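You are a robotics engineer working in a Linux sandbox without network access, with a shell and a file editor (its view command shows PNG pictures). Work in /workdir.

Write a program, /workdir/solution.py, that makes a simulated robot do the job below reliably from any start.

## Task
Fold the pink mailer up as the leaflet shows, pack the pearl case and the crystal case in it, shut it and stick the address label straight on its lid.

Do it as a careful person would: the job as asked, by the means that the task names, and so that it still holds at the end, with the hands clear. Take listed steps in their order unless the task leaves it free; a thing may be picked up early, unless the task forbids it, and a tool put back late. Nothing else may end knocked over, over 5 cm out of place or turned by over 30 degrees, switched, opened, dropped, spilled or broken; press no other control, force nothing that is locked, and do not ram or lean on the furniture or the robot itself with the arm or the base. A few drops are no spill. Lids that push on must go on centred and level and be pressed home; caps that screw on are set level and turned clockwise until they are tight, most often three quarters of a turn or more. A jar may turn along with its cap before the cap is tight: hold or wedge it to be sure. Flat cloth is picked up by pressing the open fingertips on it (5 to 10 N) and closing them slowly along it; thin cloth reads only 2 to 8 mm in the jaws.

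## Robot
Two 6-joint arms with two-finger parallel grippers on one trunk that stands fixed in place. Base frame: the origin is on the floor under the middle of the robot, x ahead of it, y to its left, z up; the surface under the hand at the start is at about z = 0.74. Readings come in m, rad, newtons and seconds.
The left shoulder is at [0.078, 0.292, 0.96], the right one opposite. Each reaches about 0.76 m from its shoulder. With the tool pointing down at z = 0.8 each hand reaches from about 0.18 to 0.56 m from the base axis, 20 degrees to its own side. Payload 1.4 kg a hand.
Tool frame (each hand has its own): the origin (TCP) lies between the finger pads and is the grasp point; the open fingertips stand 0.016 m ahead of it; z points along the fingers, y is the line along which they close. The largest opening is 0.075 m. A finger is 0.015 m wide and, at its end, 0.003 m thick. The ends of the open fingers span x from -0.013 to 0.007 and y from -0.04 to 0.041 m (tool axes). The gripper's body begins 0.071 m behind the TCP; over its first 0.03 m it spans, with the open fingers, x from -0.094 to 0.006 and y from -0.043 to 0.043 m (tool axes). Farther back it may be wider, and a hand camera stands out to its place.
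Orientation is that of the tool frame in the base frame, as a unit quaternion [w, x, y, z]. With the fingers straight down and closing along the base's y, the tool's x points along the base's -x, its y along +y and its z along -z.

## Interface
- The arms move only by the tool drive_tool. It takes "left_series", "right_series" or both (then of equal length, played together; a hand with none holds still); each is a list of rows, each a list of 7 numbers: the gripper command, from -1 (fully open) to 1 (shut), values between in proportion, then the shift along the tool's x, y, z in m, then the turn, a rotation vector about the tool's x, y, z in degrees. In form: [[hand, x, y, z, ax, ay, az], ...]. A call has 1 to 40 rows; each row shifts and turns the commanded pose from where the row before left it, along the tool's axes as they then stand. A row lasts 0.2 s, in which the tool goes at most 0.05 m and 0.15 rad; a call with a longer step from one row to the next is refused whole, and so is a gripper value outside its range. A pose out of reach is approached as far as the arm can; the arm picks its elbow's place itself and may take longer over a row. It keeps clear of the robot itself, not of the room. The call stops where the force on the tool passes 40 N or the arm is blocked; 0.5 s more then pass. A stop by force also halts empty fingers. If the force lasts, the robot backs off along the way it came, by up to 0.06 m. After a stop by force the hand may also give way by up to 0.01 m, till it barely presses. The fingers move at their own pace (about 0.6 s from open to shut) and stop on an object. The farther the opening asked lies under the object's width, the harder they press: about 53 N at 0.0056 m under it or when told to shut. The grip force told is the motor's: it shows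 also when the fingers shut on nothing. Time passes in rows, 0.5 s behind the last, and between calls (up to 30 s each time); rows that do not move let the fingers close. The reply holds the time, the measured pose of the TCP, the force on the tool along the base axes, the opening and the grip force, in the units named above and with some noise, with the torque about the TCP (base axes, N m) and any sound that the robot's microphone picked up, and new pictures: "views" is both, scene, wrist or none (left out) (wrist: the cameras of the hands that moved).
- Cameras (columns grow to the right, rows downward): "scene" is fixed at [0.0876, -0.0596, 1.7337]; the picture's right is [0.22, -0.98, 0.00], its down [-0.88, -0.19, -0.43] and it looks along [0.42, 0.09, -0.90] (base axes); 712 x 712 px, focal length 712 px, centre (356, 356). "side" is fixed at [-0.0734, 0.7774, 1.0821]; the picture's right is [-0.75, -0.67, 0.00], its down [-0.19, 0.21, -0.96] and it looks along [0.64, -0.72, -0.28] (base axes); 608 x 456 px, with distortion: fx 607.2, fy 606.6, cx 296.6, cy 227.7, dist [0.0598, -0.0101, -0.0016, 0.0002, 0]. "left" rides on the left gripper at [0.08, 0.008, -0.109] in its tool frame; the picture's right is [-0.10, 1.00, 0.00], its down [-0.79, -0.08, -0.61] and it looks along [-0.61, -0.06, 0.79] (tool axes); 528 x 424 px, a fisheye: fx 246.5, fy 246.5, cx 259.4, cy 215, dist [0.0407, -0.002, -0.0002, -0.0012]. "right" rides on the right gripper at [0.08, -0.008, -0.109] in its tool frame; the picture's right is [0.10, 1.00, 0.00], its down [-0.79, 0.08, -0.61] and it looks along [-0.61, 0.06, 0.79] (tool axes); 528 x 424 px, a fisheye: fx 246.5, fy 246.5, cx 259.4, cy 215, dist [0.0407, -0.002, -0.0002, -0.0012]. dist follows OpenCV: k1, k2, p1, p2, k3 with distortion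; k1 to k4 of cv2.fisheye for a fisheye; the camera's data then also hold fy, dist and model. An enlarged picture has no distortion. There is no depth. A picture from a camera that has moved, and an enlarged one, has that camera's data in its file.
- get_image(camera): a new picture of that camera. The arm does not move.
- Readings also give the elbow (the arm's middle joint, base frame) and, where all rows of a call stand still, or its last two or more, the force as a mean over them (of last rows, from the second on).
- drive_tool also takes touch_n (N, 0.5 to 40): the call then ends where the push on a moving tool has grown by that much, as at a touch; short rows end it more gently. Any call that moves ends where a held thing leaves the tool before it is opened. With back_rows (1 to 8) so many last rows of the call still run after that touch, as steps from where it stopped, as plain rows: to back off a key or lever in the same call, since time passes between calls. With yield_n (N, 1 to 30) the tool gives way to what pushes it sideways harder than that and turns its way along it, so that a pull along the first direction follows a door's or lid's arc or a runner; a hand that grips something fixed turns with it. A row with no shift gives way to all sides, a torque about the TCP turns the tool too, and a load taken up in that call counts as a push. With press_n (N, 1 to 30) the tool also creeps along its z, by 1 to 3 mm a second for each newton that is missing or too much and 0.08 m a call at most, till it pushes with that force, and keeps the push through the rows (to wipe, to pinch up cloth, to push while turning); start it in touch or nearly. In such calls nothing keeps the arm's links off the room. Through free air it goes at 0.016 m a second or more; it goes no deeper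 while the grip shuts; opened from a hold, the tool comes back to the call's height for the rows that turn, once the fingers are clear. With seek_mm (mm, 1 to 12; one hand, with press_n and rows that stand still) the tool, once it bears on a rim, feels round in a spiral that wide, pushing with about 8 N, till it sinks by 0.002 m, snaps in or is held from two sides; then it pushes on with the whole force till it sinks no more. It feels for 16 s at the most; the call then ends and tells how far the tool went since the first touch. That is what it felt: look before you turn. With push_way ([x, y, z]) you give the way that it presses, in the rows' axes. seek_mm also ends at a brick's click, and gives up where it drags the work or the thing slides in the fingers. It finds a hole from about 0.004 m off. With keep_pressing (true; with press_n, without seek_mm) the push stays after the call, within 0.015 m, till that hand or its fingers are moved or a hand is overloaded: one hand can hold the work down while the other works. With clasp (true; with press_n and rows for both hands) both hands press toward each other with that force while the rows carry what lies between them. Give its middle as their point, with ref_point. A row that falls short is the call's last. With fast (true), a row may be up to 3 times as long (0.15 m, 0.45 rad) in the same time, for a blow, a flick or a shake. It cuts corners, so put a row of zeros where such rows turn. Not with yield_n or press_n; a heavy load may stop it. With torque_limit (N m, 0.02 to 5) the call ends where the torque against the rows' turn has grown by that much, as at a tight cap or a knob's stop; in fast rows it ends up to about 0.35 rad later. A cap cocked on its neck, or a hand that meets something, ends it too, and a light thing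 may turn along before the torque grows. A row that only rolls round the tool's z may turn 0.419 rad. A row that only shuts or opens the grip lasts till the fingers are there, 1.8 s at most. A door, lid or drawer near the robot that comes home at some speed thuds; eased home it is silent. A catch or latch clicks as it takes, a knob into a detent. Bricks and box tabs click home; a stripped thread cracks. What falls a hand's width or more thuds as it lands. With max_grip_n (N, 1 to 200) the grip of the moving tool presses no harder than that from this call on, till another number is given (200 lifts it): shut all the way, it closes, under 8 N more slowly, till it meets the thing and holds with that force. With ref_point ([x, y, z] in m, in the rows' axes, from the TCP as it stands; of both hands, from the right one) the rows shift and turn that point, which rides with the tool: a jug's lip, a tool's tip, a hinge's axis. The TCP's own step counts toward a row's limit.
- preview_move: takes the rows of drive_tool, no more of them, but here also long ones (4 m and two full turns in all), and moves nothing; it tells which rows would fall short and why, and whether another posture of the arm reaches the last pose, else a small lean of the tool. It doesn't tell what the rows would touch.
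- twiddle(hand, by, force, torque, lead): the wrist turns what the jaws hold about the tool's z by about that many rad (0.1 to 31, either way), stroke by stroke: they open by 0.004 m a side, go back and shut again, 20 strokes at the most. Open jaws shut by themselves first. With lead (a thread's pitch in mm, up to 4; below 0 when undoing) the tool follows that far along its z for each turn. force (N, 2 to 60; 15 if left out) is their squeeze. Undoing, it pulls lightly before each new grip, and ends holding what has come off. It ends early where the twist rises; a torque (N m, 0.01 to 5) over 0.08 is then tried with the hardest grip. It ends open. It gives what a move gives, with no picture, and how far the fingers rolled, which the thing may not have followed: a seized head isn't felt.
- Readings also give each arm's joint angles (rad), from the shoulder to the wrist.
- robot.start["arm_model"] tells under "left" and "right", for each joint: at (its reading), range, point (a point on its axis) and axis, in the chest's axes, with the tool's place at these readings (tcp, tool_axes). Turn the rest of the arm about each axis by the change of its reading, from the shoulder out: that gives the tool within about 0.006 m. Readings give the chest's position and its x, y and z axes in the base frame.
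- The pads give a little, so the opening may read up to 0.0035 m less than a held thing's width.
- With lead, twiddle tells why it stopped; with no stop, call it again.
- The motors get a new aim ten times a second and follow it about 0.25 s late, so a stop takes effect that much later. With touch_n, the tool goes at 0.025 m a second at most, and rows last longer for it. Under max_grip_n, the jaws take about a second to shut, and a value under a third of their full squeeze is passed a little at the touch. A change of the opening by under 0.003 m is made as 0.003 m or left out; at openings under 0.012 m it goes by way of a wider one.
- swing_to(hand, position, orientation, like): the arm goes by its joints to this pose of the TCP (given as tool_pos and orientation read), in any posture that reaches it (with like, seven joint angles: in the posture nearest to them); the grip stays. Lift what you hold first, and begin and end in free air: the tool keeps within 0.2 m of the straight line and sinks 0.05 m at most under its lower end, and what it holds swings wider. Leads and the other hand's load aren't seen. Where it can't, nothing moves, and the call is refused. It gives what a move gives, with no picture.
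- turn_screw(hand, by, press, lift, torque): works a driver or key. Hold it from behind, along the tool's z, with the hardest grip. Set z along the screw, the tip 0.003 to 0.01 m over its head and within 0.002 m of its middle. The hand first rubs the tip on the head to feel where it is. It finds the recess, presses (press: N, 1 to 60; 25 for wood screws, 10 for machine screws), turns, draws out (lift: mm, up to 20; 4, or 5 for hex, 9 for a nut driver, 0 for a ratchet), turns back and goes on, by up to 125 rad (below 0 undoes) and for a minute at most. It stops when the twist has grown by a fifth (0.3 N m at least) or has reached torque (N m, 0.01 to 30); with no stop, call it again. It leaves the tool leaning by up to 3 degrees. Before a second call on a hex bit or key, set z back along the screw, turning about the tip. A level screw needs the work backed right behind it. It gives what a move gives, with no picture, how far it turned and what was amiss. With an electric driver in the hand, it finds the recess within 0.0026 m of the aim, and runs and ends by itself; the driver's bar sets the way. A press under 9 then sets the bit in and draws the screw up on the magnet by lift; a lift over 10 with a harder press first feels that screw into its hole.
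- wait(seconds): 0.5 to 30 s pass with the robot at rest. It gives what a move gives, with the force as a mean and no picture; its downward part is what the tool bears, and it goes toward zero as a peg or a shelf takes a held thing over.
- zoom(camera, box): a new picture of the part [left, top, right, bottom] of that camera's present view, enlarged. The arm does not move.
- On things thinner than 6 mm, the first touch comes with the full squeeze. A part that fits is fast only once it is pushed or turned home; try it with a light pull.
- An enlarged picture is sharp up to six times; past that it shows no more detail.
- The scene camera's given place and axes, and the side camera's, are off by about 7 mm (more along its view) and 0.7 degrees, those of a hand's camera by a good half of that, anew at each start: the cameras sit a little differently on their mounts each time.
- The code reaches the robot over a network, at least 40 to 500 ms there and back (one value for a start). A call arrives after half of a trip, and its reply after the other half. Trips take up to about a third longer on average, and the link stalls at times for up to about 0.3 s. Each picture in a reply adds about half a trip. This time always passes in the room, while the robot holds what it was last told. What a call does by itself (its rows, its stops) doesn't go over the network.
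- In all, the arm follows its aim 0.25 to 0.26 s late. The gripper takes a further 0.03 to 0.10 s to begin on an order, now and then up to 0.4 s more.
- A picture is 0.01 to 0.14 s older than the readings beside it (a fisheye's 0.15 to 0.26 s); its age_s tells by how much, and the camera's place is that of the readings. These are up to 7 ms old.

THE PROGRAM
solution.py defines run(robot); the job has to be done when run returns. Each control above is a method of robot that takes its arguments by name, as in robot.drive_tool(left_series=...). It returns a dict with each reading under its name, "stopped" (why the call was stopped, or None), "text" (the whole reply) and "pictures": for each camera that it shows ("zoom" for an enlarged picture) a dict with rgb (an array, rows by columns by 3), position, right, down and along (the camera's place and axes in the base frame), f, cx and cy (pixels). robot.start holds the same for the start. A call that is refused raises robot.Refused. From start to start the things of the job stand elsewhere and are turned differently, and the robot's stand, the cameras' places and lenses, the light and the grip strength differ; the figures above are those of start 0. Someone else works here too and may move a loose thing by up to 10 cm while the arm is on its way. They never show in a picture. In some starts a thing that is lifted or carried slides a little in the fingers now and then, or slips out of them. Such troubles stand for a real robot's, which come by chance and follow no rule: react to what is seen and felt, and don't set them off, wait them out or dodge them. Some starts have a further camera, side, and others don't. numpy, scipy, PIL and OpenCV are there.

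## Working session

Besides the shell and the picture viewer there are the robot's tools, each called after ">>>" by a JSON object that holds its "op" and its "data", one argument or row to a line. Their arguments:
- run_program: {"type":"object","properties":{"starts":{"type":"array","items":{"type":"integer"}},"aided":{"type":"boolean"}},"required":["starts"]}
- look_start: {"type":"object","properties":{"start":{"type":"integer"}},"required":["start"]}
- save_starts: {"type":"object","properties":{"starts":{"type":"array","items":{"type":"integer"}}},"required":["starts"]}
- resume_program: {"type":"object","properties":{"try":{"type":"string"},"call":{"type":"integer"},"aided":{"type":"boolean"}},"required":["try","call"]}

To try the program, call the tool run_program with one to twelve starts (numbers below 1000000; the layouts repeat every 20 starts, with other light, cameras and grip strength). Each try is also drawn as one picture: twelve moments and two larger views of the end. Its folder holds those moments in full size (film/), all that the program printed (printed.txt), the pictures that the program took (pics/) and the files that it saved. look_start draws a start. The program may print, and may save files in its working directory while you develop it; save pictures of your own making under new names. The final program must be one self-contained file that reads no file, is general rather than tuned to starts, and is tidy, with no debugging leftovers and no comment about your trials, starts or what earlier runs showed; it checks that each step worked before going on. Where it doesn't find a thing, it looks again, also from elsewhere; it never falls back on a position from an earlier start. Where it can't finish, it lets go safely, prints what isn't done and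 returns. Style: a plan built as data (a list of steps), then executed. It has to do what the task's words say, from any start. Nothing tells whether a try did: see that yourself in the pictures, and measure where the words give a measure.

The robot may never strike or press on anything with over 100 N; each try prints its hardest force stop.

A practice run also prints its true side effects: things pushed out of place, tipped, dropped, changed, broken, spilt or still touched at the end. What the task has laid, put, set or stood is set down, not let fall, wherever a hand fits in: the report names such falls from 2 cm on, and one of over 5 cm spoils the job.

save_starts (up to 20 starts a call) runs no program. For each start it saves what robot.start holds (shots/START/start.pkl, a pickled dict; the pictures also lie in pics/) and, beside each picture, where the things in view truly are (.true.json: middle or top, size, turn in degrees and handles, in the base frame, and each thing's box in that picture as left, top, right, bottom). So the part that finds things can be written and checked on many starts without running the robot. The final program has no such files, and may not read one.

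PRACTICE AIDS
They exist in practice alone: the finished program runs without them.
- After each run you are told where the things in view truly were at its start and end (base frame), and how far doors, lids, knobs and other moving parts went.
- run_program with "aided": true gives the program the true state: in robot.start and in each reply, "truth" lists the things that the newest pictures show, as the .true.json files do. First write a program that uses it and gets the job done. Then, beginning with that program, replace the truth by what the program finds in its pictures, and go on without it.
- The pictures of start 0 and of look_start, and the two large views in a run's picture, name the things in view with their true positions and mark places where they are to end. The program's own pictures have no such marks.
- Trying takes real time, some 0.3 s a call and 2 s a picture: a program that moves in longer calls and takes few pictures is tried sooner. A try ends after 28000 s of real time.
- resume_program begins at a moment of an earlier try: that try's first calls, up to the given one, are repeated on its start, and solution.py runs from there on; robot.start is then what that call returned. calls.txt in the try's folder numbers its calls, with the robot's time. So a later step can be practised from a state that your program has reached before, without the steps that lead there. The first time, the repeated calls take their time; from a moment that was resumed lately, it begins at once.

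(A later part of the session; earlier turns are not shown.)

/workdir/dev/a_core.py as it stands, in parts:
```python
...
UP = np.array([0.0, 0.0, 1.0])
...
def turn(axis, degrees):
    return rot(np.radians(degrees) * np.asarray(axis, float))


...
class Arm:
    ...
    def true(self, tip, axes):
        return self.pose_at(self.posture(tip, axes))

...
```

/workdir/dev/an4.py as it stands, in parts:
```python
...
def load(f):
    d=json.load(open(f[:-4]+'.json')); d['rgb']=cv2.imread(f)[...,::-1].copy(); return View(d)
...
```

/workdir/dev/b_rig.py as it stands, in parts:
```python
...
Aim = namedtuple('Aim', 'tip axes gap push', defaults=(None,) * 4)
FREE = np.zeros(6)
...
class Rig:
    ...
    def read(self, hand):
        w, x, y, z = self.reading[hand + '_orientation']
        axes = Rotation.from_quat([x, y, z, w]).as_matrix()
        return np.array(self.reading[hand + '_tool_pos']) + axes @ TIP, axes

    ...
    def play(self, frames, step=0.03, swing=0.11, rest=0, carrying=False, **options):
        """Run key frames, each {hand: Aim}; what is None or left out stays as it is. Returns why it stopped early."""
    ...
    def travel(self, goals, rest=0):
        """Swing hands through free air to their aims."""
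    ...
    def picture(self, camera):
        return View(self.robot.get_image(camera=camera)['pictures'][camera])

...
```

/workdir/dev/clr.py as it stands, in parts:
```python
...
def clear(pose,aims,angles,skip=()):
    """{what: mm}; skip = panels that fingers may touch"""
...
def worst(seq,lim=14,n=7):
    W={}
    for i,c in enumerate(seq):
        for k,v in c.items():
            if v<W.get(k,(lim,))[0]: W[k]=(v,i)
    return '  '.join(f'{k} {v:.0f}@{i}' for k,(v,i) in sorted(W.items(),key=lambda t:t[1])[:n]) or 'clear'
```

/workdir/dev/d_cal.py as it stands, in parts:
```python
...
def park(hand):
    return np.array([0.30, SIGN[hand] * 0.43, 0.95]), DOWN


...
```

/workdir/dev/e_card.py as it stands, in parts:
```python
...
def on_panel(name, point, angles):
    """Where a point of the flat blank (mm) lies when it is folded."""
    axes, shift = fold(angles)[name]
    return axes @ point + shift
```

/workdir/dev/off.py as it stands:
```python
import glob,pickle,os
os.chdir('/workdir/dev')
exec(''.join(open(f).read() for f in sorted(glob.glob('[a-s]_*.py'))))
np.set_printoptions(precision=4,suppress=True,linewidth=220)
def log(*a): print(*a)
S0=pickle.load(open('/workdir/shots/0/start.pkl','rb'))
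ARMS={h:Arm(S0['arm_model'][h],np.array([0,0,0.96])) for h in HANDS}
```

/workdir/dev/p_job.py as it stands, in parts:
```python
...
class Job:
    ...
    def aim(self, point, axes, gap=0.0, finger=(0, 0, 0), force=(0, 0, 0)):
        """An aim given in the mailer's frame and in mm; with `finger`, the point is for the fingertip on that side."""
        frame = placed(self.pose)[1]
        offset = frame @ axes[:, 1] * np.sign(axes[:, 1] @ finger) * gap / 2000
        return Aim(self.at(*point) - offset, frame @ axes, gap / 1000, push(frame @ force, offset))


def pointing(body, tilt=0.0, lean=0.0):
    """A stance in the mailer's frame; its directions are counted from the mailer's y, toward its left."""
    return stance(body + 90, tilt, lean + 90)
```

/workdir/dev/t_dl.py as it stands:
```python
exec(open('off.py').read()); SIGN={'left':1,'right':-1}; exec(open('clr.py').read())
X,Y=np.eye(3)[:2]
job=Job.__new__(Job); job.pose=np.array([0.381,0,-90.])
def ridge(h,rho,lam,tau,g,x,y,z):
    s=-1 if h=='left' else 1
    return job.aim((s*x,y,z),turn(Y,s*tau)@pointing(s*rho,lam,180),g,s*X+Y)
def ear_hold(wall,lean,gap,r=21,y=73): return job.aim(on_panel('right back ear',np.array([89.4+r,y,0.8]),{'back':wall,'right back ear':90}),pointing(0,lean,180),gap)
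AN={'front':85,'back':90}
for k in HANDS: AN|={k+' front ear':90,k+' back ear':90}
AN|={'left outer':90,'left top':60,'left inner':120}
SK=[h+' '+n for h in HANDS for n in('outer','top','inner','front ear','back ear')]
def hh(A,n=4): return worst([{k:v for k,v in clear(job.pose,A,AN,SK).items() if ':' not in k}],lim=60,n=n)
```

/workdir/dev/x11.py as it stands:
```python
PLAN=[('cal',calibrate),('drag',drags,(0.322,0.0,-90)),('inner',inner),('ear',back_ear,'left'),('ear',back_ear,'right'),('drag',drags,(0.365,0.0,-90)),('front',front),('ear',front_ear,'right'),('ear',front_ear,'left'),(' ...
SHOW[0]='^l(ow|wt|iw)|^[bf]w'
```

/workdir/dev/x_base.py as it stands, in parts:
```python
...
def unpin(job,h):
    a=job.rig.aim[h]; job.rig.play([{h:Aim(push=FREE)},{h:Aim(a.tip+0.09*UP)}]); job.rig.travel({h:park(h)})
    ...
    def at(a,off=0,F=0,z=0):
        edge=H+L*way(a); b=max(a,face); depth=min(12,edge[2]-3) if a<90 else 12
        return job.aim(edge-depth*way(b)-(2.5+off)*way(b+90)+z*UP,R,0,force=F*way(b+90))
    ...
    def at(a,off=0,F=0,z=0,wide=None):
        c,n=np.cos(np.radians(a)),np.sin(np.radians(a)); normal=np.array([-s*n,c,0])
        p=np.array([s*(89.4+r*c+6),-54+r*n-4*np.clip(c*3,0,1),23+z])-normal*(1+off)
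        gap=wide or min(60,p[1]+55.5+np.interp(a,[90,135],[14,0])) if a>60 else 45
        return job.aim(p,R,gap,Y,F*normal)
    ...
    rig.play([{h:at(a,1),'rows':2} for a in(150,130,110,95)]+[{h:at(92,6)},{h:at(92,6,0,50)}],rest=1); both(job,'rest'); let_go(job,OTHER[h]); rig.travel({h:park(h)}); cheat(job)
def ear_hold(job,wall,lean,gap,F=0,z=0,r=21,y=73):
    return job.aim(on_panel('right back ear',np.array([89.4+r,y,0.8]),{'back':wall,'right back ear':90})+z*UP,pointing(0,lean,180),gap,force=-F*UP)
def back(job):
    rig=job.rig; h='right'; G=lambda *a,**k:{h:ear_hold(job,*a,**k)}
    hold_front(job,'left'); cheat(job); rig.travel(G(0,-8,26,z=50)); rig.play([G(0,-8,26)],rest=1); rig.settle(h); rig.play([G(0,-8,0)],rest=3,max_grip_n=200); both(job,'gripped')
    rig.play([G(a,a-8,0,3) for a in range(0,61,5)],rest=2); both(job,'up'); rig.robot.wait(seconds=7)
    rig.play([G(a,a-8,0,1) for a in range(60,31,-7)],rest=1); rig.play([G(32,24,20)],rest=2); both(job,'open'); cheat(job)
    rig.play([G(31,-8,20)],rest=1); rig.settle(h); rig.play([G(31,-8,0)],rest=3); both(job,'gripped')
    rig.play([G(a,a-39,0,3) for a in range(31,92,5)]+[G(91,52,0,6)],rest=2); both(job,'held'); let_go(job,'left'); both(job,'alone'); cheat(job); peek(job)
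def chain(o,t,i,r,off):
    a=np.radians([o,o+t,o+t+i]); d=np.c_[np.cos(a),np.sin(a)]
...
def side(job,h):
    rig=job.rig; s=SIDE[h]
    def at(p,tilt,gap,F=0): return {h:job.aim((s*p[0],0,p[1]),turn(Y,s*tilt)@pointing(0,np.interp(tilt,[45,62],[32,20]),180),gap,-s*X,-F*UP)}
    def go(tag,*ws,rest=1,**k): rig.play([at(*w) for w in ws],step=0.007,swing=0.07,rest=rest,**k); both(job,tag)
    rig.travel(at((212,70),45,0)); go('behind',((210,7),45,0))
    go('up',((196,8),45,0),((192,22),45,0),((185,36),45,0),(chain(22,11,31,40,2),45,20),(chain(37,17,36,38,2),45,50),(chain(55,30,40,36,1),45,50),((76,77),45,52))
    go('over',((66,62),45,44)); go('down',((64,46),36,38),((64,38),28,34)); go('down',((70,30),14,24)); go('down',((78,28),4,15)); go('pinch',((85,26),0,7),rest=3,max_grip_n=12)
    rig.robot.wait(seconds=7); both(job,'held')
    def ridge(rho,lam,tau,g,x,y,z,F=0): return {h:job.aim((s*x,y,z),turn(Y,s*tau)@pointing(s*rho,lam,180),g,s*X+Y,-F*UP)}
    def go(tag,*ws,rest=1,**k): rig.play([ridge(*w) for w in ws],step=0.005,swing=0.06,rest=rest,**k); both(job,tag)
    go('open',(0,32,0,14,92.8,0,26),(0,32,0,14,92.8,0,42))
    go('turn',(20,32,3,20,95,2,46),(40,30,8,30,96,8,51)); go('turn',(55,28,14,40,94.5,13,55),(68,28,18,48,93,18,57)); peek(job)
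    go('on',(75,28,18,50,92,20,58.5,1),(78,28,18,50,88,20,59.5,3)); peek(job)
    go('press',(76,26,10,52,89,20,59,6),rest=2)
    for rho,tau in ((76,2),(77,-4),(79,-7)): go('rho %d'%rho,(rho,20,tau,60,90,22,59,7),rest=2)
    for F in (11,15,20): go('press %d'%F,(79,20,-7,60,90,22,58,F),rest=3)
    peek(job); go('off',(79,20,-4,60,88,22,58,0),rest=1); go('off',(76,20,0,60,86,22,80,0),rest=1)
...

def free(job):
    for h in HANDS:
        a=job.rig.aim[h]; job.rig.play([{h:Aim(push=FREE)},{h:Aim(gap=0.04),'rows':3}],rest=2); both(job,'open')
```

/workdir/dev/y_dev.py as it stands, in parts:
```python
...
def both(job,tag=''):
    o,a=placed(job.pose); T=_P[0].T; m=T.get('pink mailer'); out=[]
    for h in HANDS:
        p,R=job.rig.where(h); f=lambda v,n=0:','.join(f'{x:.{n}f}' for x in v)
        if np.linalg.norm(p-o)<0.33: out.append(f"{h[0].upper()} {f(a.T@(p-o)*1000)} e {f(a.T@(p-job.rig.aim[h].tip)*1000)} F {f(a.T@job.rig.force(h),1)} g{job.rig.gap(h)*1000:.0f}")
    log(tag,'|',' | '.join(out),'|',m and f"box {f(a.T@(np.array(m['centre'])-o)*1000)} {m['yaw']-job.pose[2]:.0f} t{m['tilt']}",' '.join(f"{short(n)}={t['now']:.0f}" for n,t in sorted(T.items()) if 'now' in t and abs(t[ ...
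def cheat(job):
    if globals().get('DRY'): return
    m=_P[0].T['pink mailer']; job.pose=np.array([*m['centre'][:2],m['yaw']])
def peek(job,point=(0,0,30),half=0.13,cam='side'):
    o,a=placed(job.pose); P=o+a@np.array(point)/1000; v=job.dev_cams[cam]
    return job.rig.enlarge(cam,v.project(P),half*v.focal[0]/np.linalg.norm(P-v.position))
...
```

```bash
cd /workdir/dev && cat > t_d3.py <<'E'
exec(open('t_dl.py').read())
def ear_hold(wall,lean,gap,yaw,r=21,y=73): return job.aim(on_panel('right back ear',np.array([89.4+r,y,0.8]),{'back':wall,'right back ear':90-yaw}),turn(UP,yaw)@pointing(0,lean,180),gap)
for yaw in (0,15,20,25,30,40):
    A={'left':ridge('left',79,20,-7,60,90,22,59),'right':ear_hold(91,52,0,yaw)}; print(yaw,hh(A),'|',worst([{k:v for k,v in clear(job.pose,A,AN,SK).items() if k[:2]=='r:'}],lim=30,n=3))
for lam in (10,15,25,30):
    A={'left':ridge('left',79,lam,-7,60,90,22,59),'right':ear_hold(91,52,0,25)}; print('lam',lam,hh(A))
E
python3 t_d3.py
```

```text
0 wrist-wrist -14@0  motor-wrist -4@0  fin-plate 11@0  plate-plate 13@0 | r:tip-base 15@0  r:tip-back 18@0  r:cam-table 18@0
15 wrist-wrist -14@0  wrist-plate 24@0  plate-plate 29@0  fin-plate 32@0 | r:fin-right wing 14@0  r:tip-base 15@0  r:plate-front 18@0
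20 wrist-wrist -12@0  wrist-plate 25@0  plate-plate 32@0  fin-plate 36@0 | r:fin-right wing 11@0  r:tip-base 15@0  r:plate-front 17@0
25 wrist-wrist -4@0  wrist-plate 27@0  plate-plate 36@0  fin-plate 40@0 | r:fin-right wing 9@0  r:tip-base 16@0  r:plate-front 17@0
30 wrist-wrist 8@0  wrist-plate 29@0  plate-plate 39@0  wrist-fin 42@0 | r:fin-right wing 7@0  r:tip-base 17@0  r:tip-right wing 18@0
40 wrist-wrist 33@0  wrist-plate 34@0  wrist-fin 45@0  plate-plate 48@0 | r:fin-right wing 1@0  r:tip-right wing 16@0  r:plate-right wing 17@0
lam 10 wrist-wrist 15@0  plate-plate 32@0  wrist-plate 39@0  fin-plate 40@0
lam 15 wrist-wrist 3@0  wrist-plate 32@0  plate-plate 34@0  fin-plate 41@0
lam 25 wrist-wrist -1@0  wrist-plate 24@0  plate-plate 37@0  fin-plate 40@0
lam 30 wrist-wrist 5@0  wrist-plate 23@0  plate-plate 39@0  fin-plate 41@0
```

```bash
cd /workdir/dev && python3 - <<'E'
s=open('x_base.py').read()
s=s.replace("""def ear_hold(job,wall,lean,gap,F=0,z=0,r=21,y=73):
    return job.aim(on_panel('right back ear',np.array([89.4+r,y,0.8]),{'back':wall,'right back ear':90})+z*UP,pointing(0,lean,180),gap,force=-F*UP)""",
"""def ear_hold(job,wall,lean,gap,F=0,z=0,r=21,y=73,yaw=0):
    return job.aim(on_panel('right back ear',np.array([89.4+r,y,0.8]),{'back':wall,'right back ear':90-yaw})+z*UP,turn(UP,yaw)@pointing(0,lean,180),gap,force=-F*UP)""")
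s=s.replace("    rig.travel(at((212,70),45,0)); go(","    if h=='left': rig.play([{'right':ear_hold(job,91,52,0,6,yaw=a)} for a in (9,18,27)],rest=1); both(job,'yawed'); cheat(job)\n    rig.travel(at((212,70),45,0)); go(")
s=s.replace("(rho,20,tau,60,90,22,59,7)","(rho,19,tau,60,90,22,59,7)").replace("(79,20,-7,60,90,22,58,F)","(79,19,-7,60,90,22,58,F)")
open('x_base.py','w').write(s)
E
./bld -r 037 10 -s 11 x_base.py x11.py && ./dry
```

```text
resume: try 037_start15 call 204
built 55607
dry ok
```

>>> {"op": "resume_program", "data": {
  "try": "037_start15",
  "call": 204,
  "aided": true
}}

```text
start 15: the program ran to its end; ended at 601 s after 27 calls; force stops 0; side effects: parcel right back ear is still touched; picture: runs/048_start15/film.png
truly, at the start (base frame, m): pink mailer middle [0.354, 0.019, 0.741], turned -81.0 degrees; pearl case middle [0.572, 0.284, 0.748], turned 77.0 degrees; pink mailer inside top [0.358, 0.019, 0.742], turned -81.0 degrees; crystal case middle [0.456, 0.288, 0.748], turned 117.0 degrees; address label middle [0.562, -0.215, 0.815], turned -54.0 degrees; pink mailer right front ear middle [0.294, -0.104, 0.741], turned to -0.0 degrees (shut 90.0, open 0.0); pink mailer right outer wall middle [0.372, -0.1, 0.741], turned to -0.0 degrees (shut 90.0, open 0.0); pink mailer right wall top middle [0.377, -0.129, 0.741], turned to 0.0 degrees (shut 90.0, open 0.0); pink mailer right inner wall middle [0.382, -0.158, 0.741], turned to 0.0 degrees (shut 90.0, open 0.0); pink mailer front wall middle [0.276, 0.006, 0.741], turned to 0.0 degrees (shut 90.0, open 0.0); pink mailer right back ear middle [0.448, -0.08, 0.741], turned to 0.0 degrees (shut 90.0, open 0.0); pink mailer back wall middle [0.433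, 0.031, 0.741], turned to -0.0 degrees (shut 90.0, open 0.0); pink mailer left inner wall middle [0.327, 0.196, 0.741], turned to 0.0 degrees (shut 90.0, open 0.0); pink mailer left wall top middle [0.331, 0.166, 0.741], turned to 0.0 degrees (shut 90.0, open 0.0); pink mailer left outer wall middle [0.336, 0.137, 0.741], turned to -0.0 degrees (shut 90.0, open 0.0); pink mailer right lid wing middle [0.527, -0.058, 0.741], turned to 0.0 degrees (shut 90.0, open 0.0)
truly, at the end (base frame, m): pink mailer middle [0.379, -0.002, 0.741], turned -90.0 degrees; pearl case middle [0.572, 0.284, 0.748], turned 77.0 degrees; pink mailer inside top [0.383, -0.002, 0.743], turned -90.0 degrees; crystal case middle [0.456, 0.288, 0.748], turned 117.0 degrees; address label middle [0.562, -0.215, 0.815], turned -54.0 degrees; pink mailer right back ear middle [0.411, -0.1, 0.767], turned to 67.1 degrees (shut 90.0, open 0.0); pink mailer left wall top middle [0.379, 0.088, 0.796], turned to 89.8 degrees (shut 90.0, open 0.0); pink mailer right outer wall middle [0.379, -0.121, 0.742], turned to 0.7 degrees (shut 90.0, open 0.0); pink mailer right front ear middle [0.348, -0.095, 0.768], turned to 79.4 degrees (shut 90.0, open 0.0); pink mailer left inner wall middle [0.379, 0.084, 0.769], turned to 89.5 degrees (shut 90.0, open 0.0); pink mailer right wall top middle [0.379, -0.151, 0.742], turned to 0.0 degrees (shut 90.0, open 0.0); pink mailer left outer wall middle [0.379, 0.091, 0.769], turned to 89.5 degrees (shut 90.0, open 0.0); pink mailer left front ear middle [0.349, 0.088, 0.768], turned to 89.4 degrees (shut 90.0, open 0.0); pink mailer left lid wing middle [0.433, 0.1, 0.848], turned to 0.3 degrees (shut 90.0, open 0.0); pink mailer left back ear middle [0.409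, 0.088, 0.767], turned to 89.4 degrees (shut 90.0, open 0.0); pink mailer right inner wall middle [0.379, -0.179, 0.751], turned to 18.9 degrees (shut 90.0, open 0.0)
truly, parts that move: pink mailer right front ear turns from 90 (shut) to 0 (open) degrees: -0 at the start, -0 to 97.2 on the way, 79.4 at the end; pink mailer right outer wall turns from 90 (shut) to 0 (open) degrees: -0 at the start, -0 to 0.8 on the way, 0.7 at the end; pink mailer right wall top turns from 90 (shut) to 0 (open) degrees: 0 at the start, 0 to 0 on the way, 0 at the end; pink mailer right inner wall turns from 90 (shut) to 0 (open) degrees: 0 at the start, 0 to 18.9 on the way, 18.9 at the end; pink mailer front wall turns from 90 (shut) to 0 (open) degrees: 0 at the start, 0 to 83.3 on the way, 83.3 at the end; pink mailer right back ear turns from 90 (shut) to 0 (open) degrees: 0 at the start, 0 to 90.3 on the way, 67.1 at the end; pink mailer back wall turns from 90 (shut) to 0 (open) degrees: -0 at the start, -0 to 89.8 on the way, 89.8 at the end; pink mailer left inner wall turns from 90 (shut) to 0 (open) degrees: 0 at the start, 0 to 131 on the way, 89.5 at the end
```

```bash
cd /workdir/dev && W=260 ./lg | grep -v ' T end' | sed 's/| R [^|]*//' | cut -c1-170 | tail -n +13
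```

```text
[216] open | L -85,-1,41 e 1,-1,-1 F 0.8,-0.2,-1.4 g14 | box 2,-2,1 2 t0 liw=120 low=90 lwt=42
[217] turn | L -84,0,48 e -0,1,-0 F 0.3,1.2,-1.1 g30 | box 2,-1,1 2 t0 liw=112 low=88 lwt=38
[218] turn | L -80,-1,51 e 1,1,1 F 1.1,1.2,0.4 g48 | box 2,-1,1 2 t0 liw=102 low=87 lwt=41
[220] on | L -79,-3,49 e 0,-1,-1 F -0.1,0.7,3.0 g49 | box 2,-1,1 2 t0 liw=111 low=89 lwt=46
[222] press | L -79,-4,47 e 2,-2,-2 F 0.4,-0.3,6.1 g53 | box 2,-1,1 2 t0 liw=111 low=89 lwt=49
[223] rho 76 | L -80,-7,47 e 2,-1,-3 F -0.2,-0.1,7.2 g60 | box 2,-2,1 2 t0 liw=111 low=89 lwt=55
[224] rho 77 | L -81,-6,46 e 3,-0,-3 F 0.0,-0.5,6.5 g60 | box 2,-2,1 2 t0 liw=113 low=90 lwt=61
[225] rho 79 | L -82,-6,45 e 3,0,-4 F 1.0,-1.8,8.6 g60 | box 2,-2,1 2 t0 liw=110 low=90 lwt=70
[226]   !! ['heard: click, click']
[226] press 11 | L -82,-7,42 e 3,-1,-5 F 1.4,0.6,12.4 g60 | box 2,-2,1 2 t0 liw=95 low=90 lwt=85
[227] press 15 | L -84,-8,41 e 2,-2,-7 F 2.0,1.3,17.5 g60 | box 2,-2,1 2 t0 liw=93 low=90 lwt=88
[228] press 20 | L -85,-10,39 e 1,-4,-9 F 2.7,-0.2,23.4 g61 | box 2,-2,1 2 t0 liw=90 low=90 lwt=91
[230] off | L -81,-5,48 e 2,1,0 F 1.4,1.2,-1.1 g60 | box 2,-2,1 2 t0 liw=90 low=90 lwt=90
[231] off | L -79,-6,70 e -1,-1,0 F 1.1,1.9,0.0 g60 | box 2,-2,1 2 t0 liw=90 low=90 lwt=90
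```

```bash
cd /workdir/dev
python3 - <<'E'
s=open('x_base.py').read()
a=s.index("    for F in (11,15,20)"); b=s.index("def free(job)")
new='''    for F in (11,15,19): go('press %d'%F,(79,19,-7,60,90,22,58,F),rest=2)
    go('off',(79,20,-4,60,88,22,58,0),rest=1); go('off',(76,20,0,60,86,22,90,0),rest=1); cheat(job)
def swap(job):
    rig=job.rig; P=lambda z,F=0:{'left':job.aim((-91.5,0,z),turn(Y,-28)@pointing(-90,8,180),0,force=-F*UP)}
    rig.travel(P(85)); rig.play([P(61),P(57.5)|{'rows':2},P(57.5,7)],rest=1); both(job,'pinned')
    rig.play([{'right':ear_hold(job,91,52,0,3,yaw=a)} for a in (18,9,0,-8)],rest=1); a=rig.aim['right']; both(job,'unyaw')
    rig.play([{'right':Aim(gap=0.016,push=FREE),'rows':3},{'right':Aim(a.tip-0.07*a.axes[:,2]+0.03*UP)}]); both(job,'swapped'); cheat(job)
'''
s=s[:a]+new+"def free(job):\n    unpin(job,'left'); job.rig.travel({'right':park('right')}); both(job,'free'); cheat(job); peek(job); job.rig.picture('scene')\n"
s=s.replace("; peek(job)\n    go('on'","\n    go('on'").replace(",59.5,3)); peek(job)",",59.5,3))")
open('x_base.py','w').write(s)
E
sed -i "s/^SHOW.*/SHOW[0]='^r(ow|wt|iw|.e)|^[bf]w'/" x11.py
./bld -r 037 10 x_base.py x11.py && ./dry
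```

```text
resume: try 037_start15 call 204
built 55877
dry ok
```

>>> {"op": "resume_program", "data": {
  "try": "037_start15",
  "call": 204,
  "aided": true
}}

```text
start 15: the program ran to its end; ended at 683 s after 60 calls; force stops 0; side effects: none; picture: runs/049_start15/film.png
truly, at the start (base frame, m): pink mailer middle [0.354, 0.019, 0.741], turned -81.0 degrees; pearl case middle [0.572, 0.284, 0.748], turned 77.0 degrees; pink mailer inside top [0.358, 0.019, 0.742], turned -81.0 degrees; crystal case middle [0.456, 0.288, 0.748], turned 117.0 degrees; address label middle [0.562, -0.215, 0.815], turned -54.0 degrees; pink mailer right front ear middle [0.294, -0.104, 0.741], turned to -0.0 degrees (shut 90.0, open 0.0); pink mailer right outer wall middle [0.372, -0.1, 0.741], turned to -0.0 degrees (shut 90.0, open 0.0); pink mailer right wall top middle [0.377, -0.129, 0.741], turned to 0.0 degrees (shut 90.0, open 0.0); pink mailer right inner wall middle [0.382, -0.158, 0.741], turned to 0.0 degrees (shut 90.0, open 0.0); pink mailer front wall middle [0.276, 0.006, 0.741], turned to 0.0 degrees (shut 90.0, open 0.0); pink mailer right back ear middle [0.448, -0.08, 0.741], turned to 0.0 degrees (shut 90.0, open 0.0); pink mailer back wall middle [0.433, 0.031, 0.741], turned to -0.0 degrees (shut 90.0, open 0.0); pink mailer left inner wall middle [0.327, 0.196, 0.741], turned to 0.0 degrees (shut 90.0, open 0.0); pink mailer left wall top middle [0.331, 0.166, 0.741], turned to 0.0 degrees (shut 90.0, open 0.0); pink mailer left outer wall middle [0.336, 0.137, 0.741], turned to -0.0 degrees (shut 90.0, open 0.0); pink mailer right lid wing middle [0.527, -0.058, 0.741], turned to 0.0 degrees (shut 90.0, open 0.0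)
truly, at the end (base frame, m): pink mailer middle [0.38, -0.002, 0.741], turned -89.0 degrees; pearl case middle [0.572, 0.284, 0.748], turned 77.0 degrees; pink mailer inside top [0.384, -0.002, 0.742], turned -89.0 degrees; crystal case middle [0.456, 0.288, 0.748], turned 117.0 degrees; address label middle [0.562, -0.215, 0.815], turned -54.0 degrees; pink mailer right lid wing middle [0.434, -0.104, 0.848], turned to 0.4 degrees (shut 90.0, open 0.0); pink mailer left lid wing middle [0.432, 0.101, 0.848], turned to 0.3 degrees (shut 90.0, open 0.0); pink mailer right wall top middle [0.381, -0.092, 0.796], turned to 89.6 degrees (shut 90.0, open 0.0); pink mailer left wall top middle [0.379, 0.087, 0.796], turned to 88.7 degrees (shut 90.0, open 0.0); pink mailer right front ear middle [0.351, -0.092, 0.767], turned to 89.5 degrees (shut 90.0, open 0.0); pink mailer right outer wall middle [0.381, -0.094, 0.769], turned to 89.5 degrees (shut 90.0, open 0.0); pink mailer left front ear middle [0.349, 0.087, 0.767], turned to 89.5 degrees (shut 90.0, open 0.0); pink mailer left outer wall middle [0.379, 0.09, 0.769], turned to 89.5 degrees (shut 90.0, open 0.0); pink mailer right inner wall middle [0.381, -0.088, 0.769], turned to 89.6 degrees (shut 90.0, open 0.0); pink mailer left inner wall middle [0.379, 0.084, 0.769], turned to 90.6 degrees (shut 90.0, open 0.0); pink mailer right back ear middle [0.41, -0.091, 0.767], turned to 89.4 degrees (shut 90.0, open 0.0)
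truly, parts that move: pink mailer right front ear turns from 90 (shut) to 0 (open) degrees: -0 at the start, -0 to 97.2 on the way, 89.5 at the end; pink mailer right outer wall turns from 90 (shut) to 0 (open) degrees: -0 at the start, -0 to 90.5 on the way, 89.5 at the end; pink mailer right wall top turns from 90 (shut) to 0 (open) degrees: 0 at the start, 0 to 90.9 on the way, 89.6 at the end; pink mailer right inner wall turns from 90 (shut) to 0 (open) degrees: 0 at the start, 0 to 137.2 on the way, 89.6 at the end; pink mailer front wall turns from 90 (shut) to 0 (open) degrees: 0 at the start, 0 to 89.4 on the way, 89.4 at the end; pink mailer right back ear turns from 90 (shut) to 0 (open) degrees: 0 at the start, 0 to 98.7 on the way, 89.4 at the end; pink mailer back wall turns from 90 (shut) to 0 (open) degrees: -0 at the start, -0 to 89.6 on the way, 89.4 at the end; pink mailer left inner wall turns from 90 (shut) to 0 (open) degrees: 0 at the start, 0 to 132 on the way, 90.6 at the end
```

```bash
cd /workdir/dev && W=300 ./lg | grep -v ' T end' | sed -n '/step 11/,$p' | sed 's/| L [^|]*//' | cut -c1-170
```

```text
[228] === step 11 swap
[231] pinned | R 99,29,19 e -1,-2,-2 F -0.3,0.5,7.1 g2 | box 0,0,1 0 t0 rbe=67 rfe=79 riw=19
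[232] unyaw | R 86,31,20 e -1,0,-1 F -0.1,-0.8,5.9 g2 | box 0,2,1 1 t0 rbe=99 rfe=79
[233] swapped | R 79,-25,91 e 0,-2,-3 F -0.7,0.7,-0.5 g16 | box 0,1,1 1 t0 fw=89 rbe=95 rfe=79
[233] === step 12 side
[236] behind | R 210,-1,8 e 0,-1,1 F 0.6,0.3,0.9 g0 | box 0,0,1 0 t0 fw=89 riw=19
[237] up | R 94,0,61 e -0,0,3 F 0.9,-0.6,2.1 g53 | box 0,1,1 0 t0 rbe=95 rfe=89 riw=44 row=88 rwt=8
[238] over | R 79,2,51 e -3,2,5 F 0.8,-0.6,2.0 g44 | box 0,1,1 0 t0 rbe=95 rfe=90 riw=65 row=90 rwt=18
[239] down | R 77,5,33 e -2,5,3 F 0.0,0.5,0.7 g34 | box -2,1,1 0 t0 rbe=95 rfe=92 riw=115 row=90 rwt=15
[240] down | R 82,3,29 e -0,3,2 F -1.4,-0.1,0.6 g23 | box -2,1,1 0 t0 rbe=90 rfe=90 riw=137 row=90 rwt=12
[241]   !! ['stopped in row 4 (right hand): the held thing left the tool; the commanded pose is now the measured one']
[242] down | R 84,2,29 e -1,2,1 F 0.5,-1.8,3.3 g15 | box -1,0,1 0 t0 rbe=90 rfe=90 riw=134 row=90 rwt=28
[243] pinch | R 86,2,28 e -3,2,2 F 1.0,-0.3,1.9 g12 | box -1,0,1 0 t0 rbe=90 rfe=90 riw=130 row=90 rwt=38
[244] held | R 86,2,28 e -3,2,2 F 1.0,-0.3,1.9 g12 | box -2,1,1 0 t0 rbe=90 rfe=90 riw=126 row=90 rwt=50
[245] open | R 84,0,42 e -2,0,-0 F -1.4,1.9,-1.6 g14 | box -2,0,3 0 t1 rbe=90 rfe=90 riw=123 row=90 rwt=38
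[246] turn | R 85,-1,47 e 1,-0,-1 F 1.1,0.2,-0.5 g31 | box -2,1,2 0 t0 rbe=89 rfe=89 riw=118 row=89 rwt=33
[247] turn | R 81,-1,50 e 0,1,0 F -0.8,-0.3,1.7 g48 | box -2,1,1 0 t0 rbe=90 rfe=90 riw=109 row=88 rwt=38
[248] on | R 80,-2,48 e 1,-1,-2 F -0.3,1.0,3.4 g51 | box -1,1,1 0 t0 rbe=90 rfe=89 riw=116 row=90 rwt=41
[249] press | R 81,-3,47 e -0,0,-2 F 0.3,0.3,6.3 g51 | box -1,1,1 0 t0 rbe=89 rfe=90 riw=117 row=89 rwt=46
[250] rho 76 | R 82,-5,47 e -0,0,-3 F 0.2,-1.1,9.6 g60 | box -1,0,1 -1 t0 rbe=89 rfe=89 riw=113 row=89 rwt=52
[251] rho 77 | R 83,-5,46 e -1,1,-3 F -0.1,-1.2,8.9 g60 | box -1,0,1 -1 t0 rbe=90 rfe=90 riw=113 row=90 rwt=59
[252] rho 79 | R 84,-5,45 e -2,1,-3 F -0.4,-0.8,8.7 g60 | box -1,0,1 -1 t0 rbe=90 rfe=90 riw=113 row=90 rwt=66
[253]   !! ['heard: click, click']
[253] press 11 | R 84,-6,43 e -2,-0,-4 F -0.8,-0.8,12.2 g60 | box -1,0,1 -1 t0 rbe=90 rfe=90 riw=95 row=90 rwt=85
[254] press 15 | R 84,-7,42 e -1,-1,-6 F -0.9,-0.1,17.2 g61 | box -1,0,1 -1 t0 rbe=90 rfe=90 riw=92 row=90 rwt=88
[255] press 19 | R 86,-9,40 e 1,-3,-8 F -0.9,0.1,22.0 g61 | box -1,0,1 -1 t0 rbe=90 rfe=90 riw=90 row=90 rwt=91
[256] off | R 83,-4,47 e 0,2,-1 F -0.7,0.6,-0.3 g60 | box -1,0,1 -1 t0 rbe=89 rfe=89 riw=90 row=90 rwt=90
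[257] off | R 79,-6,80 e 0,-0,0 F -0.2,0.2,0.2 g60 | box -1,0,1 -1 t0 rfe=89 riw=90 row=90 rwt=90
[257] === step 13 free
[258]   !! ['left hand out of reach, approached as far as the arm can: row 5 (row 5: the arm would meet the other arm; short by 0.006 m and 0.0 rad)']
[262] free |  | box 1,-0,1 1 t0 rbe=89 rfe=90 riw=90 row=90 rwt=90
```

```bash
cd /workdir/dev; ls ../runs/049_start15/*.pkl | tr '\n' ' '; ls ../runs/049_start15/pics | tail -4; ls ../view; python3 - <<'E'
import cv2,glob,numpy as np
fs=sorted(glob.glob('/workdir/runs/049_start15/pics/*.png')); a=cv2.imread(fs[-2]); b=cv2.imread(fs[-1])
print(fs[-2:]); b=b[170:624,120:712]; cv2.imwrite('/workdir/view/m.png',np.hstack([a,b]))
E
```

```text
../runs/049_start15/ck_11.pkl ../runs/049_start15/ck_12.pkl ../runs/049_start15/ck_13.pkl ../runs/049_start15/ck_14.pkl ../runs/049_start15/rec.pkl 317_zoom.json
317_zoom.png
318_scene.json
318_scene.png
blank.png
leaf.png
leaf2.png
m.png
sc0.png
sc12.png
sc16.png
sc4.png
sc8.png
['/workdir/runs/049_start15/pics/317_zoom.png', '/workdir/runs/049_start15/pics/318_scene.png']
```

View /workdir/view/m.png

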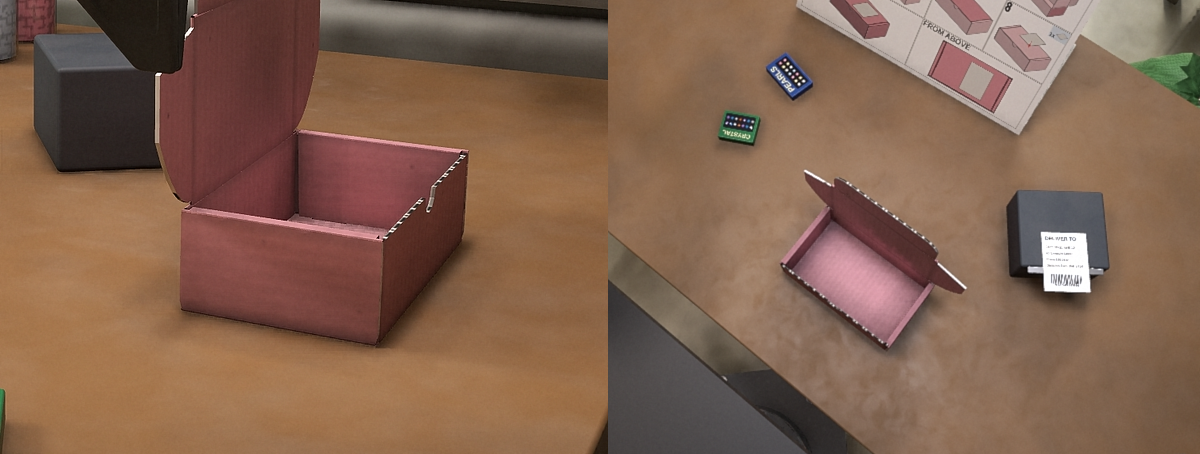

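View /workdir/view/leaf2.png

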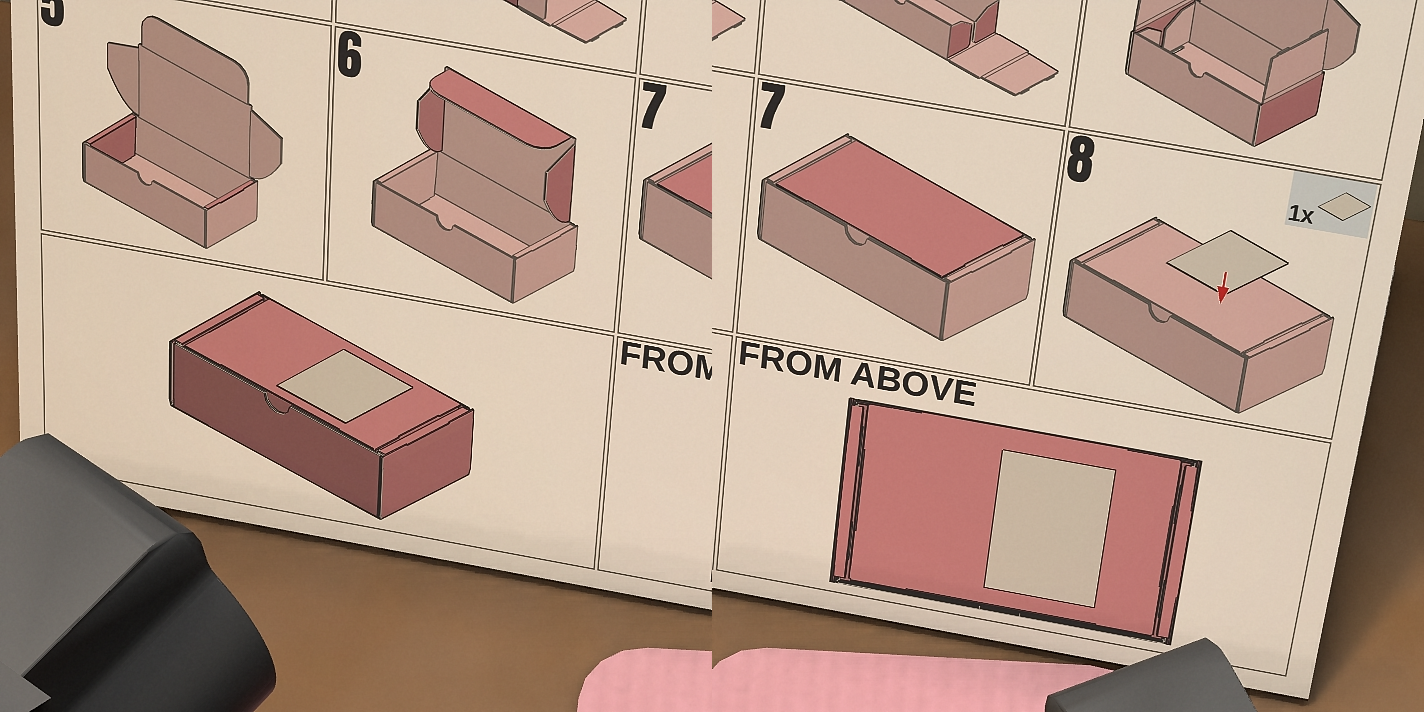

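```bash
cd /workdir/dev && python3 - <<'E'
import json,glob
t=json.load(open(glob.glob('/workdir/shots/15/pics/*scene.true.json')[0]))
for x in t['things']:
    if 'mailer ' in x['name'] and 'inside' not in x['name'] and 'lid' not in x['name']: continue
    print({k:v for k,v in x.items() if k not in('box',)})
print([k for k in t if k!='things'])
E
```

```text
{'name': 'pink mailer', 'centre': [0.354, 0.019, 0.741], 'size': [0.184, 0.104, 0.002], 'yaw': -81.0, 'tilt': 0, 'foot_top_z': [0.74, 0.742]}
{'name': 'pearl case', 'centre': [0.572, 0.284, 0.748], 'size': [0.07, 0.042, 0.016], 'yaw': 77.0, 'tilt': 0, 'foot_top_z': [0.74, 0.756]}
{'name': 'pink mailer inside', 'top': [0.358, 0.019, 0.742], 'size': [0.142, 0.078], 'yaw': -81.0}
{'name': 'crystal case', 'centre': [0.456, 0.288, 0.748], 'size': [0.056, 0.046, 0.016], 'yaw': 117.0, 'tilt': 0, 'foot_top_z': [0.74, 0.756]}
{'name': 'address label', 'centre': [0.562, -0.215, 0.815], 'size': [0.06, 0.08, 0.0], 'yaw': -54.0, 'tilt': 0, 'foot_top_z': [0.815, 0.816]}
{'name': 'pink mailer right lid wing', 'centre': [0.527, -0.058, 0.741], 'handles': [[0.54, -0.074, 0.741]], 'moves': 'turns', 'axis': [-0.99, -0.15, 0.0], 'pivot': [0.521, -0.039, 0.741], 'now': 0.0, 'shut_open': [90.0, 0.0]}
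['time_s']
```

```bash
cd /workdir/dev && python3 - <<'E'
import json,glob
for L in range(20):
    T={}
    for f in glob.glob(f'/workdir/shots/{L}/pics/*.true.json'):
        for x in json.load(open(f))['things']: T[x['name']]=x
    f=lambda n:'%4.0f %4.0f %4.0f'%(T[n]['centre'][0]*1000,T[n]['centre'][1]*1000,T[n]['yaw']) if n in T else '   -    -    -'
    print('%2d'%L,'| M',f('pink mailer'),'| P',f('pearl case'),'| C',f('crystal case'),'| L',f('address label'))
E
cat c_flat.py | sed -n 1,130p
```

```text
 0 | M  447   32  -81 | P  569  256  124 | C  394  397  -64 | L  505 -270 -115
 1 | M  361 -129 -109 | P  492  115 -180 | C  619   53  -18 | L  530 -431  -93
 2 | M  278 -149 -158 | P  350   66 -157 | C  565  102  -16 | L  141 -522 -166
 3 | M  367   20  134 | P  463  297   81 | C  331  356  149 | L  522 -228  -98
 4 | M  337   62 -176 | P  447  237  -33 | C  293  250  -67 | L  241 -320  -83
 5 | M  309   10 -111 | P  498  190 -151 | C  366  315   56 | L  394 -329 -105
 6 | M  317  -95   -2 | P  557  241 -165 | C  273  255 -124 | L  536 -300 -114
 7 | M  250 -116 -114 | P  266  149  -55 | C  412   93 -143 | L  459 -461  -64
 8 | M  341   90 -108 | P  389  361  -78 | C  506  306   82 | L  568 -261  -61
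 9 | M  276   35  -88 | P  256  308 -136 | C  437  226  108 | L  314 -338  -90
10 | M  218  -41 -108 | P  410  276  -79 | C  423  144   33 | L  294 -400  -73
11 | M  295    9 -109 | P  511  131   86 | C  341  292 -116 | L  338 -295  -78
12 | M  276  -58  -56 | P  292  278   12 | C  473  263  -92 | L  370 -357  -61
13 | M  392  -28 -103 | P  549  177   98 | C  468  246   27 | L  549 -457  -71
14 | M  403    1 -108 | P  424  353   36 | C  660  213   15 | L  436 -363 -103
15 | M  354   19  -81 | P  572  284   77 | C  456  288  117 | L  562 -215  -54
16 | M  376   30  -75 | P  380  303  -36 | C  601  286  -39 | L  444 -391 -112
17 | M  264 -122  -91 | P  214  246   99 | C  357  294  142 | L  384 -335  -86
18 | M  310  -54 -102 | P  466  116 -131 | C  332  282   11 | L  497 -240 -108
19 | M  282   52  -88 | P  351  299  116 | C  533  303   60 | L  447 -309  -88


# ---------------------------------------------------------------- the flat blank in pictures

def mirrored(half):
    return np.array(half + [(-x, y) for x, y in half[::-1] if x]) / 1000


EAR = [(89.4, 54.7), (133, 54.7), (137, 58.7), (137, 88.8), (112.3, 103), (89.4, 104.7)]
WING = [(82.4, 108), (90, 109.5), (98, 113.5), (104.5, 119), (115, 131), (127.7, 151), (127.7, 185.3), (82.4, 201)]
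TUCK = [(77.5, 207), (77.5, 233), (75.5, 241.5), (70.5, 249), (63.5, 253.3), (55.5, 254.7)]
NOTCH = [(0, -95.3), (5.5, -96.8), (9.5, -100.8), (11, -106.3)]
OUTLINE = mirrored(
    NOTCH + [(89.4, -106.3)] + [(x, -y) for x, y in EAR[:0:-1]]
    + [(92, -54.7), (92, -53), (146.7, -53), (146.7, -49.7), (204.7, -46.6), (204.7, -37.5), (207, -36),
       (207, 36), (204.7, 37.5), (204.7, 46.6), (146.7, 49.7), (146.7, 53), (92, 53), (92, 54.7)]
    + EAR[1:] + [(89.4, 106.3), (82.4, 106.3)] + WING + [(82.4, 207)] + TUCK)
SLOTS = [np.array([(x + a, y + b) for a, b in ((-2.1, -11), (-2.1, 11), (2.1, 11), (2.1, -11))]) / 1000
         for x in (-86.3, 86.3) for y in (-27.3, 27.3)]
CARD = 0.0016


def edge_points(polygons, step=0.004):
    """Points along the edges of level polygons, and the edges' directions."""
    points, directions = [], []
    for polygon in polygons:
        for a, b in zip(polygon, np.roll(polygon, -1, 0)):
            length = np.linalg.norm(b - a)
            if length > 0.007:
                along = np.arange(0.002, length - 0.0015, step)
                along += (length - along[-1] - along[0]) / 2
                points += list(a + along[:, None] * (b - a) / length)
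                directions += [(b - a) / length] * len(along)
    return np.c_[points, np.zeros(len(points))], np.c_[directions, np.zeros(len(points))]


def blank_edges():
    points, directions = edge_points([OUTLINE] + SLOTS)
    x, y = np.abs(points[:, 0]), np.abs(points[:, 1])
    clear = (x < 0.206) & ~((np.abs(y - 0.054) < 0.0015) & (x < 0.137))
    return points[clear] + CARD * UP, directions[clear]


def placed(pose):
    """Origin and axes of something that lies on the table at (x, y, turn in degrees)."""
    return np.array([pose[0], pose[1], TABLE]), turn(UP, pose[2])


def pinkness(rgb):
    """1 on the mailer's card and 0 elsewhere, whatever the light."""
    smooth = cv2.GaussianBlur(rgb.astype(np.float32), (0, 0), 0.7)
    red, green, blue = np.moveaxis(smooth, -1, 0)
    tint = (red + blue - 2 * green) / (red + green + blue + 120)
    card = tint[(red > 110) & (tint > 0.05)]
    level = 0.5 * np.median(card) if card.size > 100 else 0.05
    return np.clip(tint / level - 0.5, 0, 1) * np.clip((red - 55) / 40, 0, 1), smooth


def find_blank(view):
    """The pose of the flat blank that best covers the pink in the picture, and the share that is seen."""
    pixel = 0.005
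    plan, grid = view.plan((0.35, 0.0), 0.55, pixel, TABLE)
    pink, smooth = pinkness(plan)
    wood = (smooth[..., 0] > 1.2 * smooth[..., 1]) & (smooth[..., 2] < 0.85 * smooth[..., 1])
    score = (pink - 0.15 - wood * (1 - pink)).astype(np.float32)
    best = (-np.inf,)
    for angle in range(-180, 180, 3):
        shape = np.zeros((111, 111), np.float32)
        corners = OUTLINE @ turn(UP, angle)[:2, :2].T / pixel + 55
        cv2.fillPoly(shape, [np.round(corners[:, ::-1] * 16).astype(np.int32)], 1.0, cv2.LINE_8, 4)
        _, top, _, (column, row) = cv2.minMaxLoc(cv2.matchTemplate(score, shape, cv2.TM_CCORR))
        best = max(best, (top / shape.sum(), *grid[row + 55, column + 55, :2], angle))
    return np.array(best[1:]), best[0]


def fit_to_blank(view, pose, reaches=(30, 20, 12, 8, 5, 3, 3, 2)):
    """Shift and turn the view's camera till the flat blank's edges fit. Returns how many edge points do."""
    origin, axes = placed(pose)
    points, directions = blank_edges()
    points, directions = origin + points @ axes.T, directions @ axes.T
    pink, smooth = pinkness(view.rgb)
    light = 0.4 * smooth[..., 0] + 0.6 * smooth[..., 2]
    dark = (smooth[..., 0] < 60).astype(np.float32)
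    pivot = view.position + view.axes[:, 2] * (view.position[2] - TABLE) * 0.8
    for reach in reaches:
        pixels = view.project(points)
        tangent = unit(view.project(points + 0.001 * directions) - pixels)
        normal = np.c_[-tangent[:, 1], tangent[:, 0]]
        stride = max(0.25, reach / 20)
        k = int(round(max(1.0, reach / 8) / stride))
        offsets = np.arange(-int(reach / stride) - 2 * k, int(reach / stride) + 2 * k + 1) * stride
        lines = pixels[:, None] + offsets[:, None] * normal[:, None]
        p, b, d = (view.sample(image, lines) for image in (pink, light, dark))
        offsets = offsets[2 * k:-2 * k]
        step = (p[:, :-4 * k] + p[:, k:-3 * k] - p[:, 3 * k:-k] - p[:, 4 * k:]) / 2
        if reach <= 5:
            merit = (b[:, k:-3 * k] - b[:, 3 * k:-k]) / (b[:, :-4 * k] + 20) * (step > 0.25) / 0.08
        else:
            merit = step * (1 - np.maximum(d[:, 4 * k:], d[:, 3 * k:-k])) * (1 - 0.3 * np.abs(offsets) / reach) / 0.4
        miss, good = peaks(merit, offsets)
        good &= view.inside(pixels) & ((points - view.position) @ view.axes[:, 2] > 0.02)
        if good.sum() < 15:
            return 0
        slopes = []
        for nudge in np.eye(6) * 1e-4:
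            moved = (points[good] - pivot - nudge[:3]) @ rot(nudge[3:]) + pivot
            slopes.append(((view.project(moved) - pixels[good]) * normal[good]).sum(1) / 1e-4)
        prior = np.diag([2500.0] * 3 + [100.0] * 3) * (10 if reach > 8 else 1)
        change, left = robust_step(np.array(slopes).T, miss[good], max(0.35, reach / 6), prior)
        view.position = pivot + rot(change[3:]) @ (view.position - pivot) + change[:3]
        view.axes = rot(change[3:]) @ view.axes
        pivot = pivot + change[:3]
    return int((np.abs(left) < 0.7).sum())


def peaks(merit, offsets):
    """Where each row of merits is highest, and whether that is a true peak above 1."""
    top = merit.argmax(1)
    inner = np.clip(top, 1, merit.shape[1] - 2)
    a, b, c = (merit[np.arange(len(top)), inner + i] for i in (-1, 0, 1))
    fine = np.clip(0.5 * (a - c) / (a - 2 * b + c - 1e-9), -1, 1)
    return offsets[inner] + fine * (offsets[1] - offsets[0]), (b > 1) & (top == inner)


def robust_step(slopes, miss, scale, prior, pull=0.0):
    change = np.zeros(slopes.shape[1])
    for widen in (3, 3, 2, 1, 1, 1, 1):
        weight = 1 / (1 + ((miss - slopes @ change) / (scale * widen)) ** 2) ** 2 / scale ** 2
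        change = np.linalg.solve(slopes.T @ (slopes * weight[:, None]) + prior, slopes.T @ (weight * miss) + pull)
    return change, miss - slopes @ change
```

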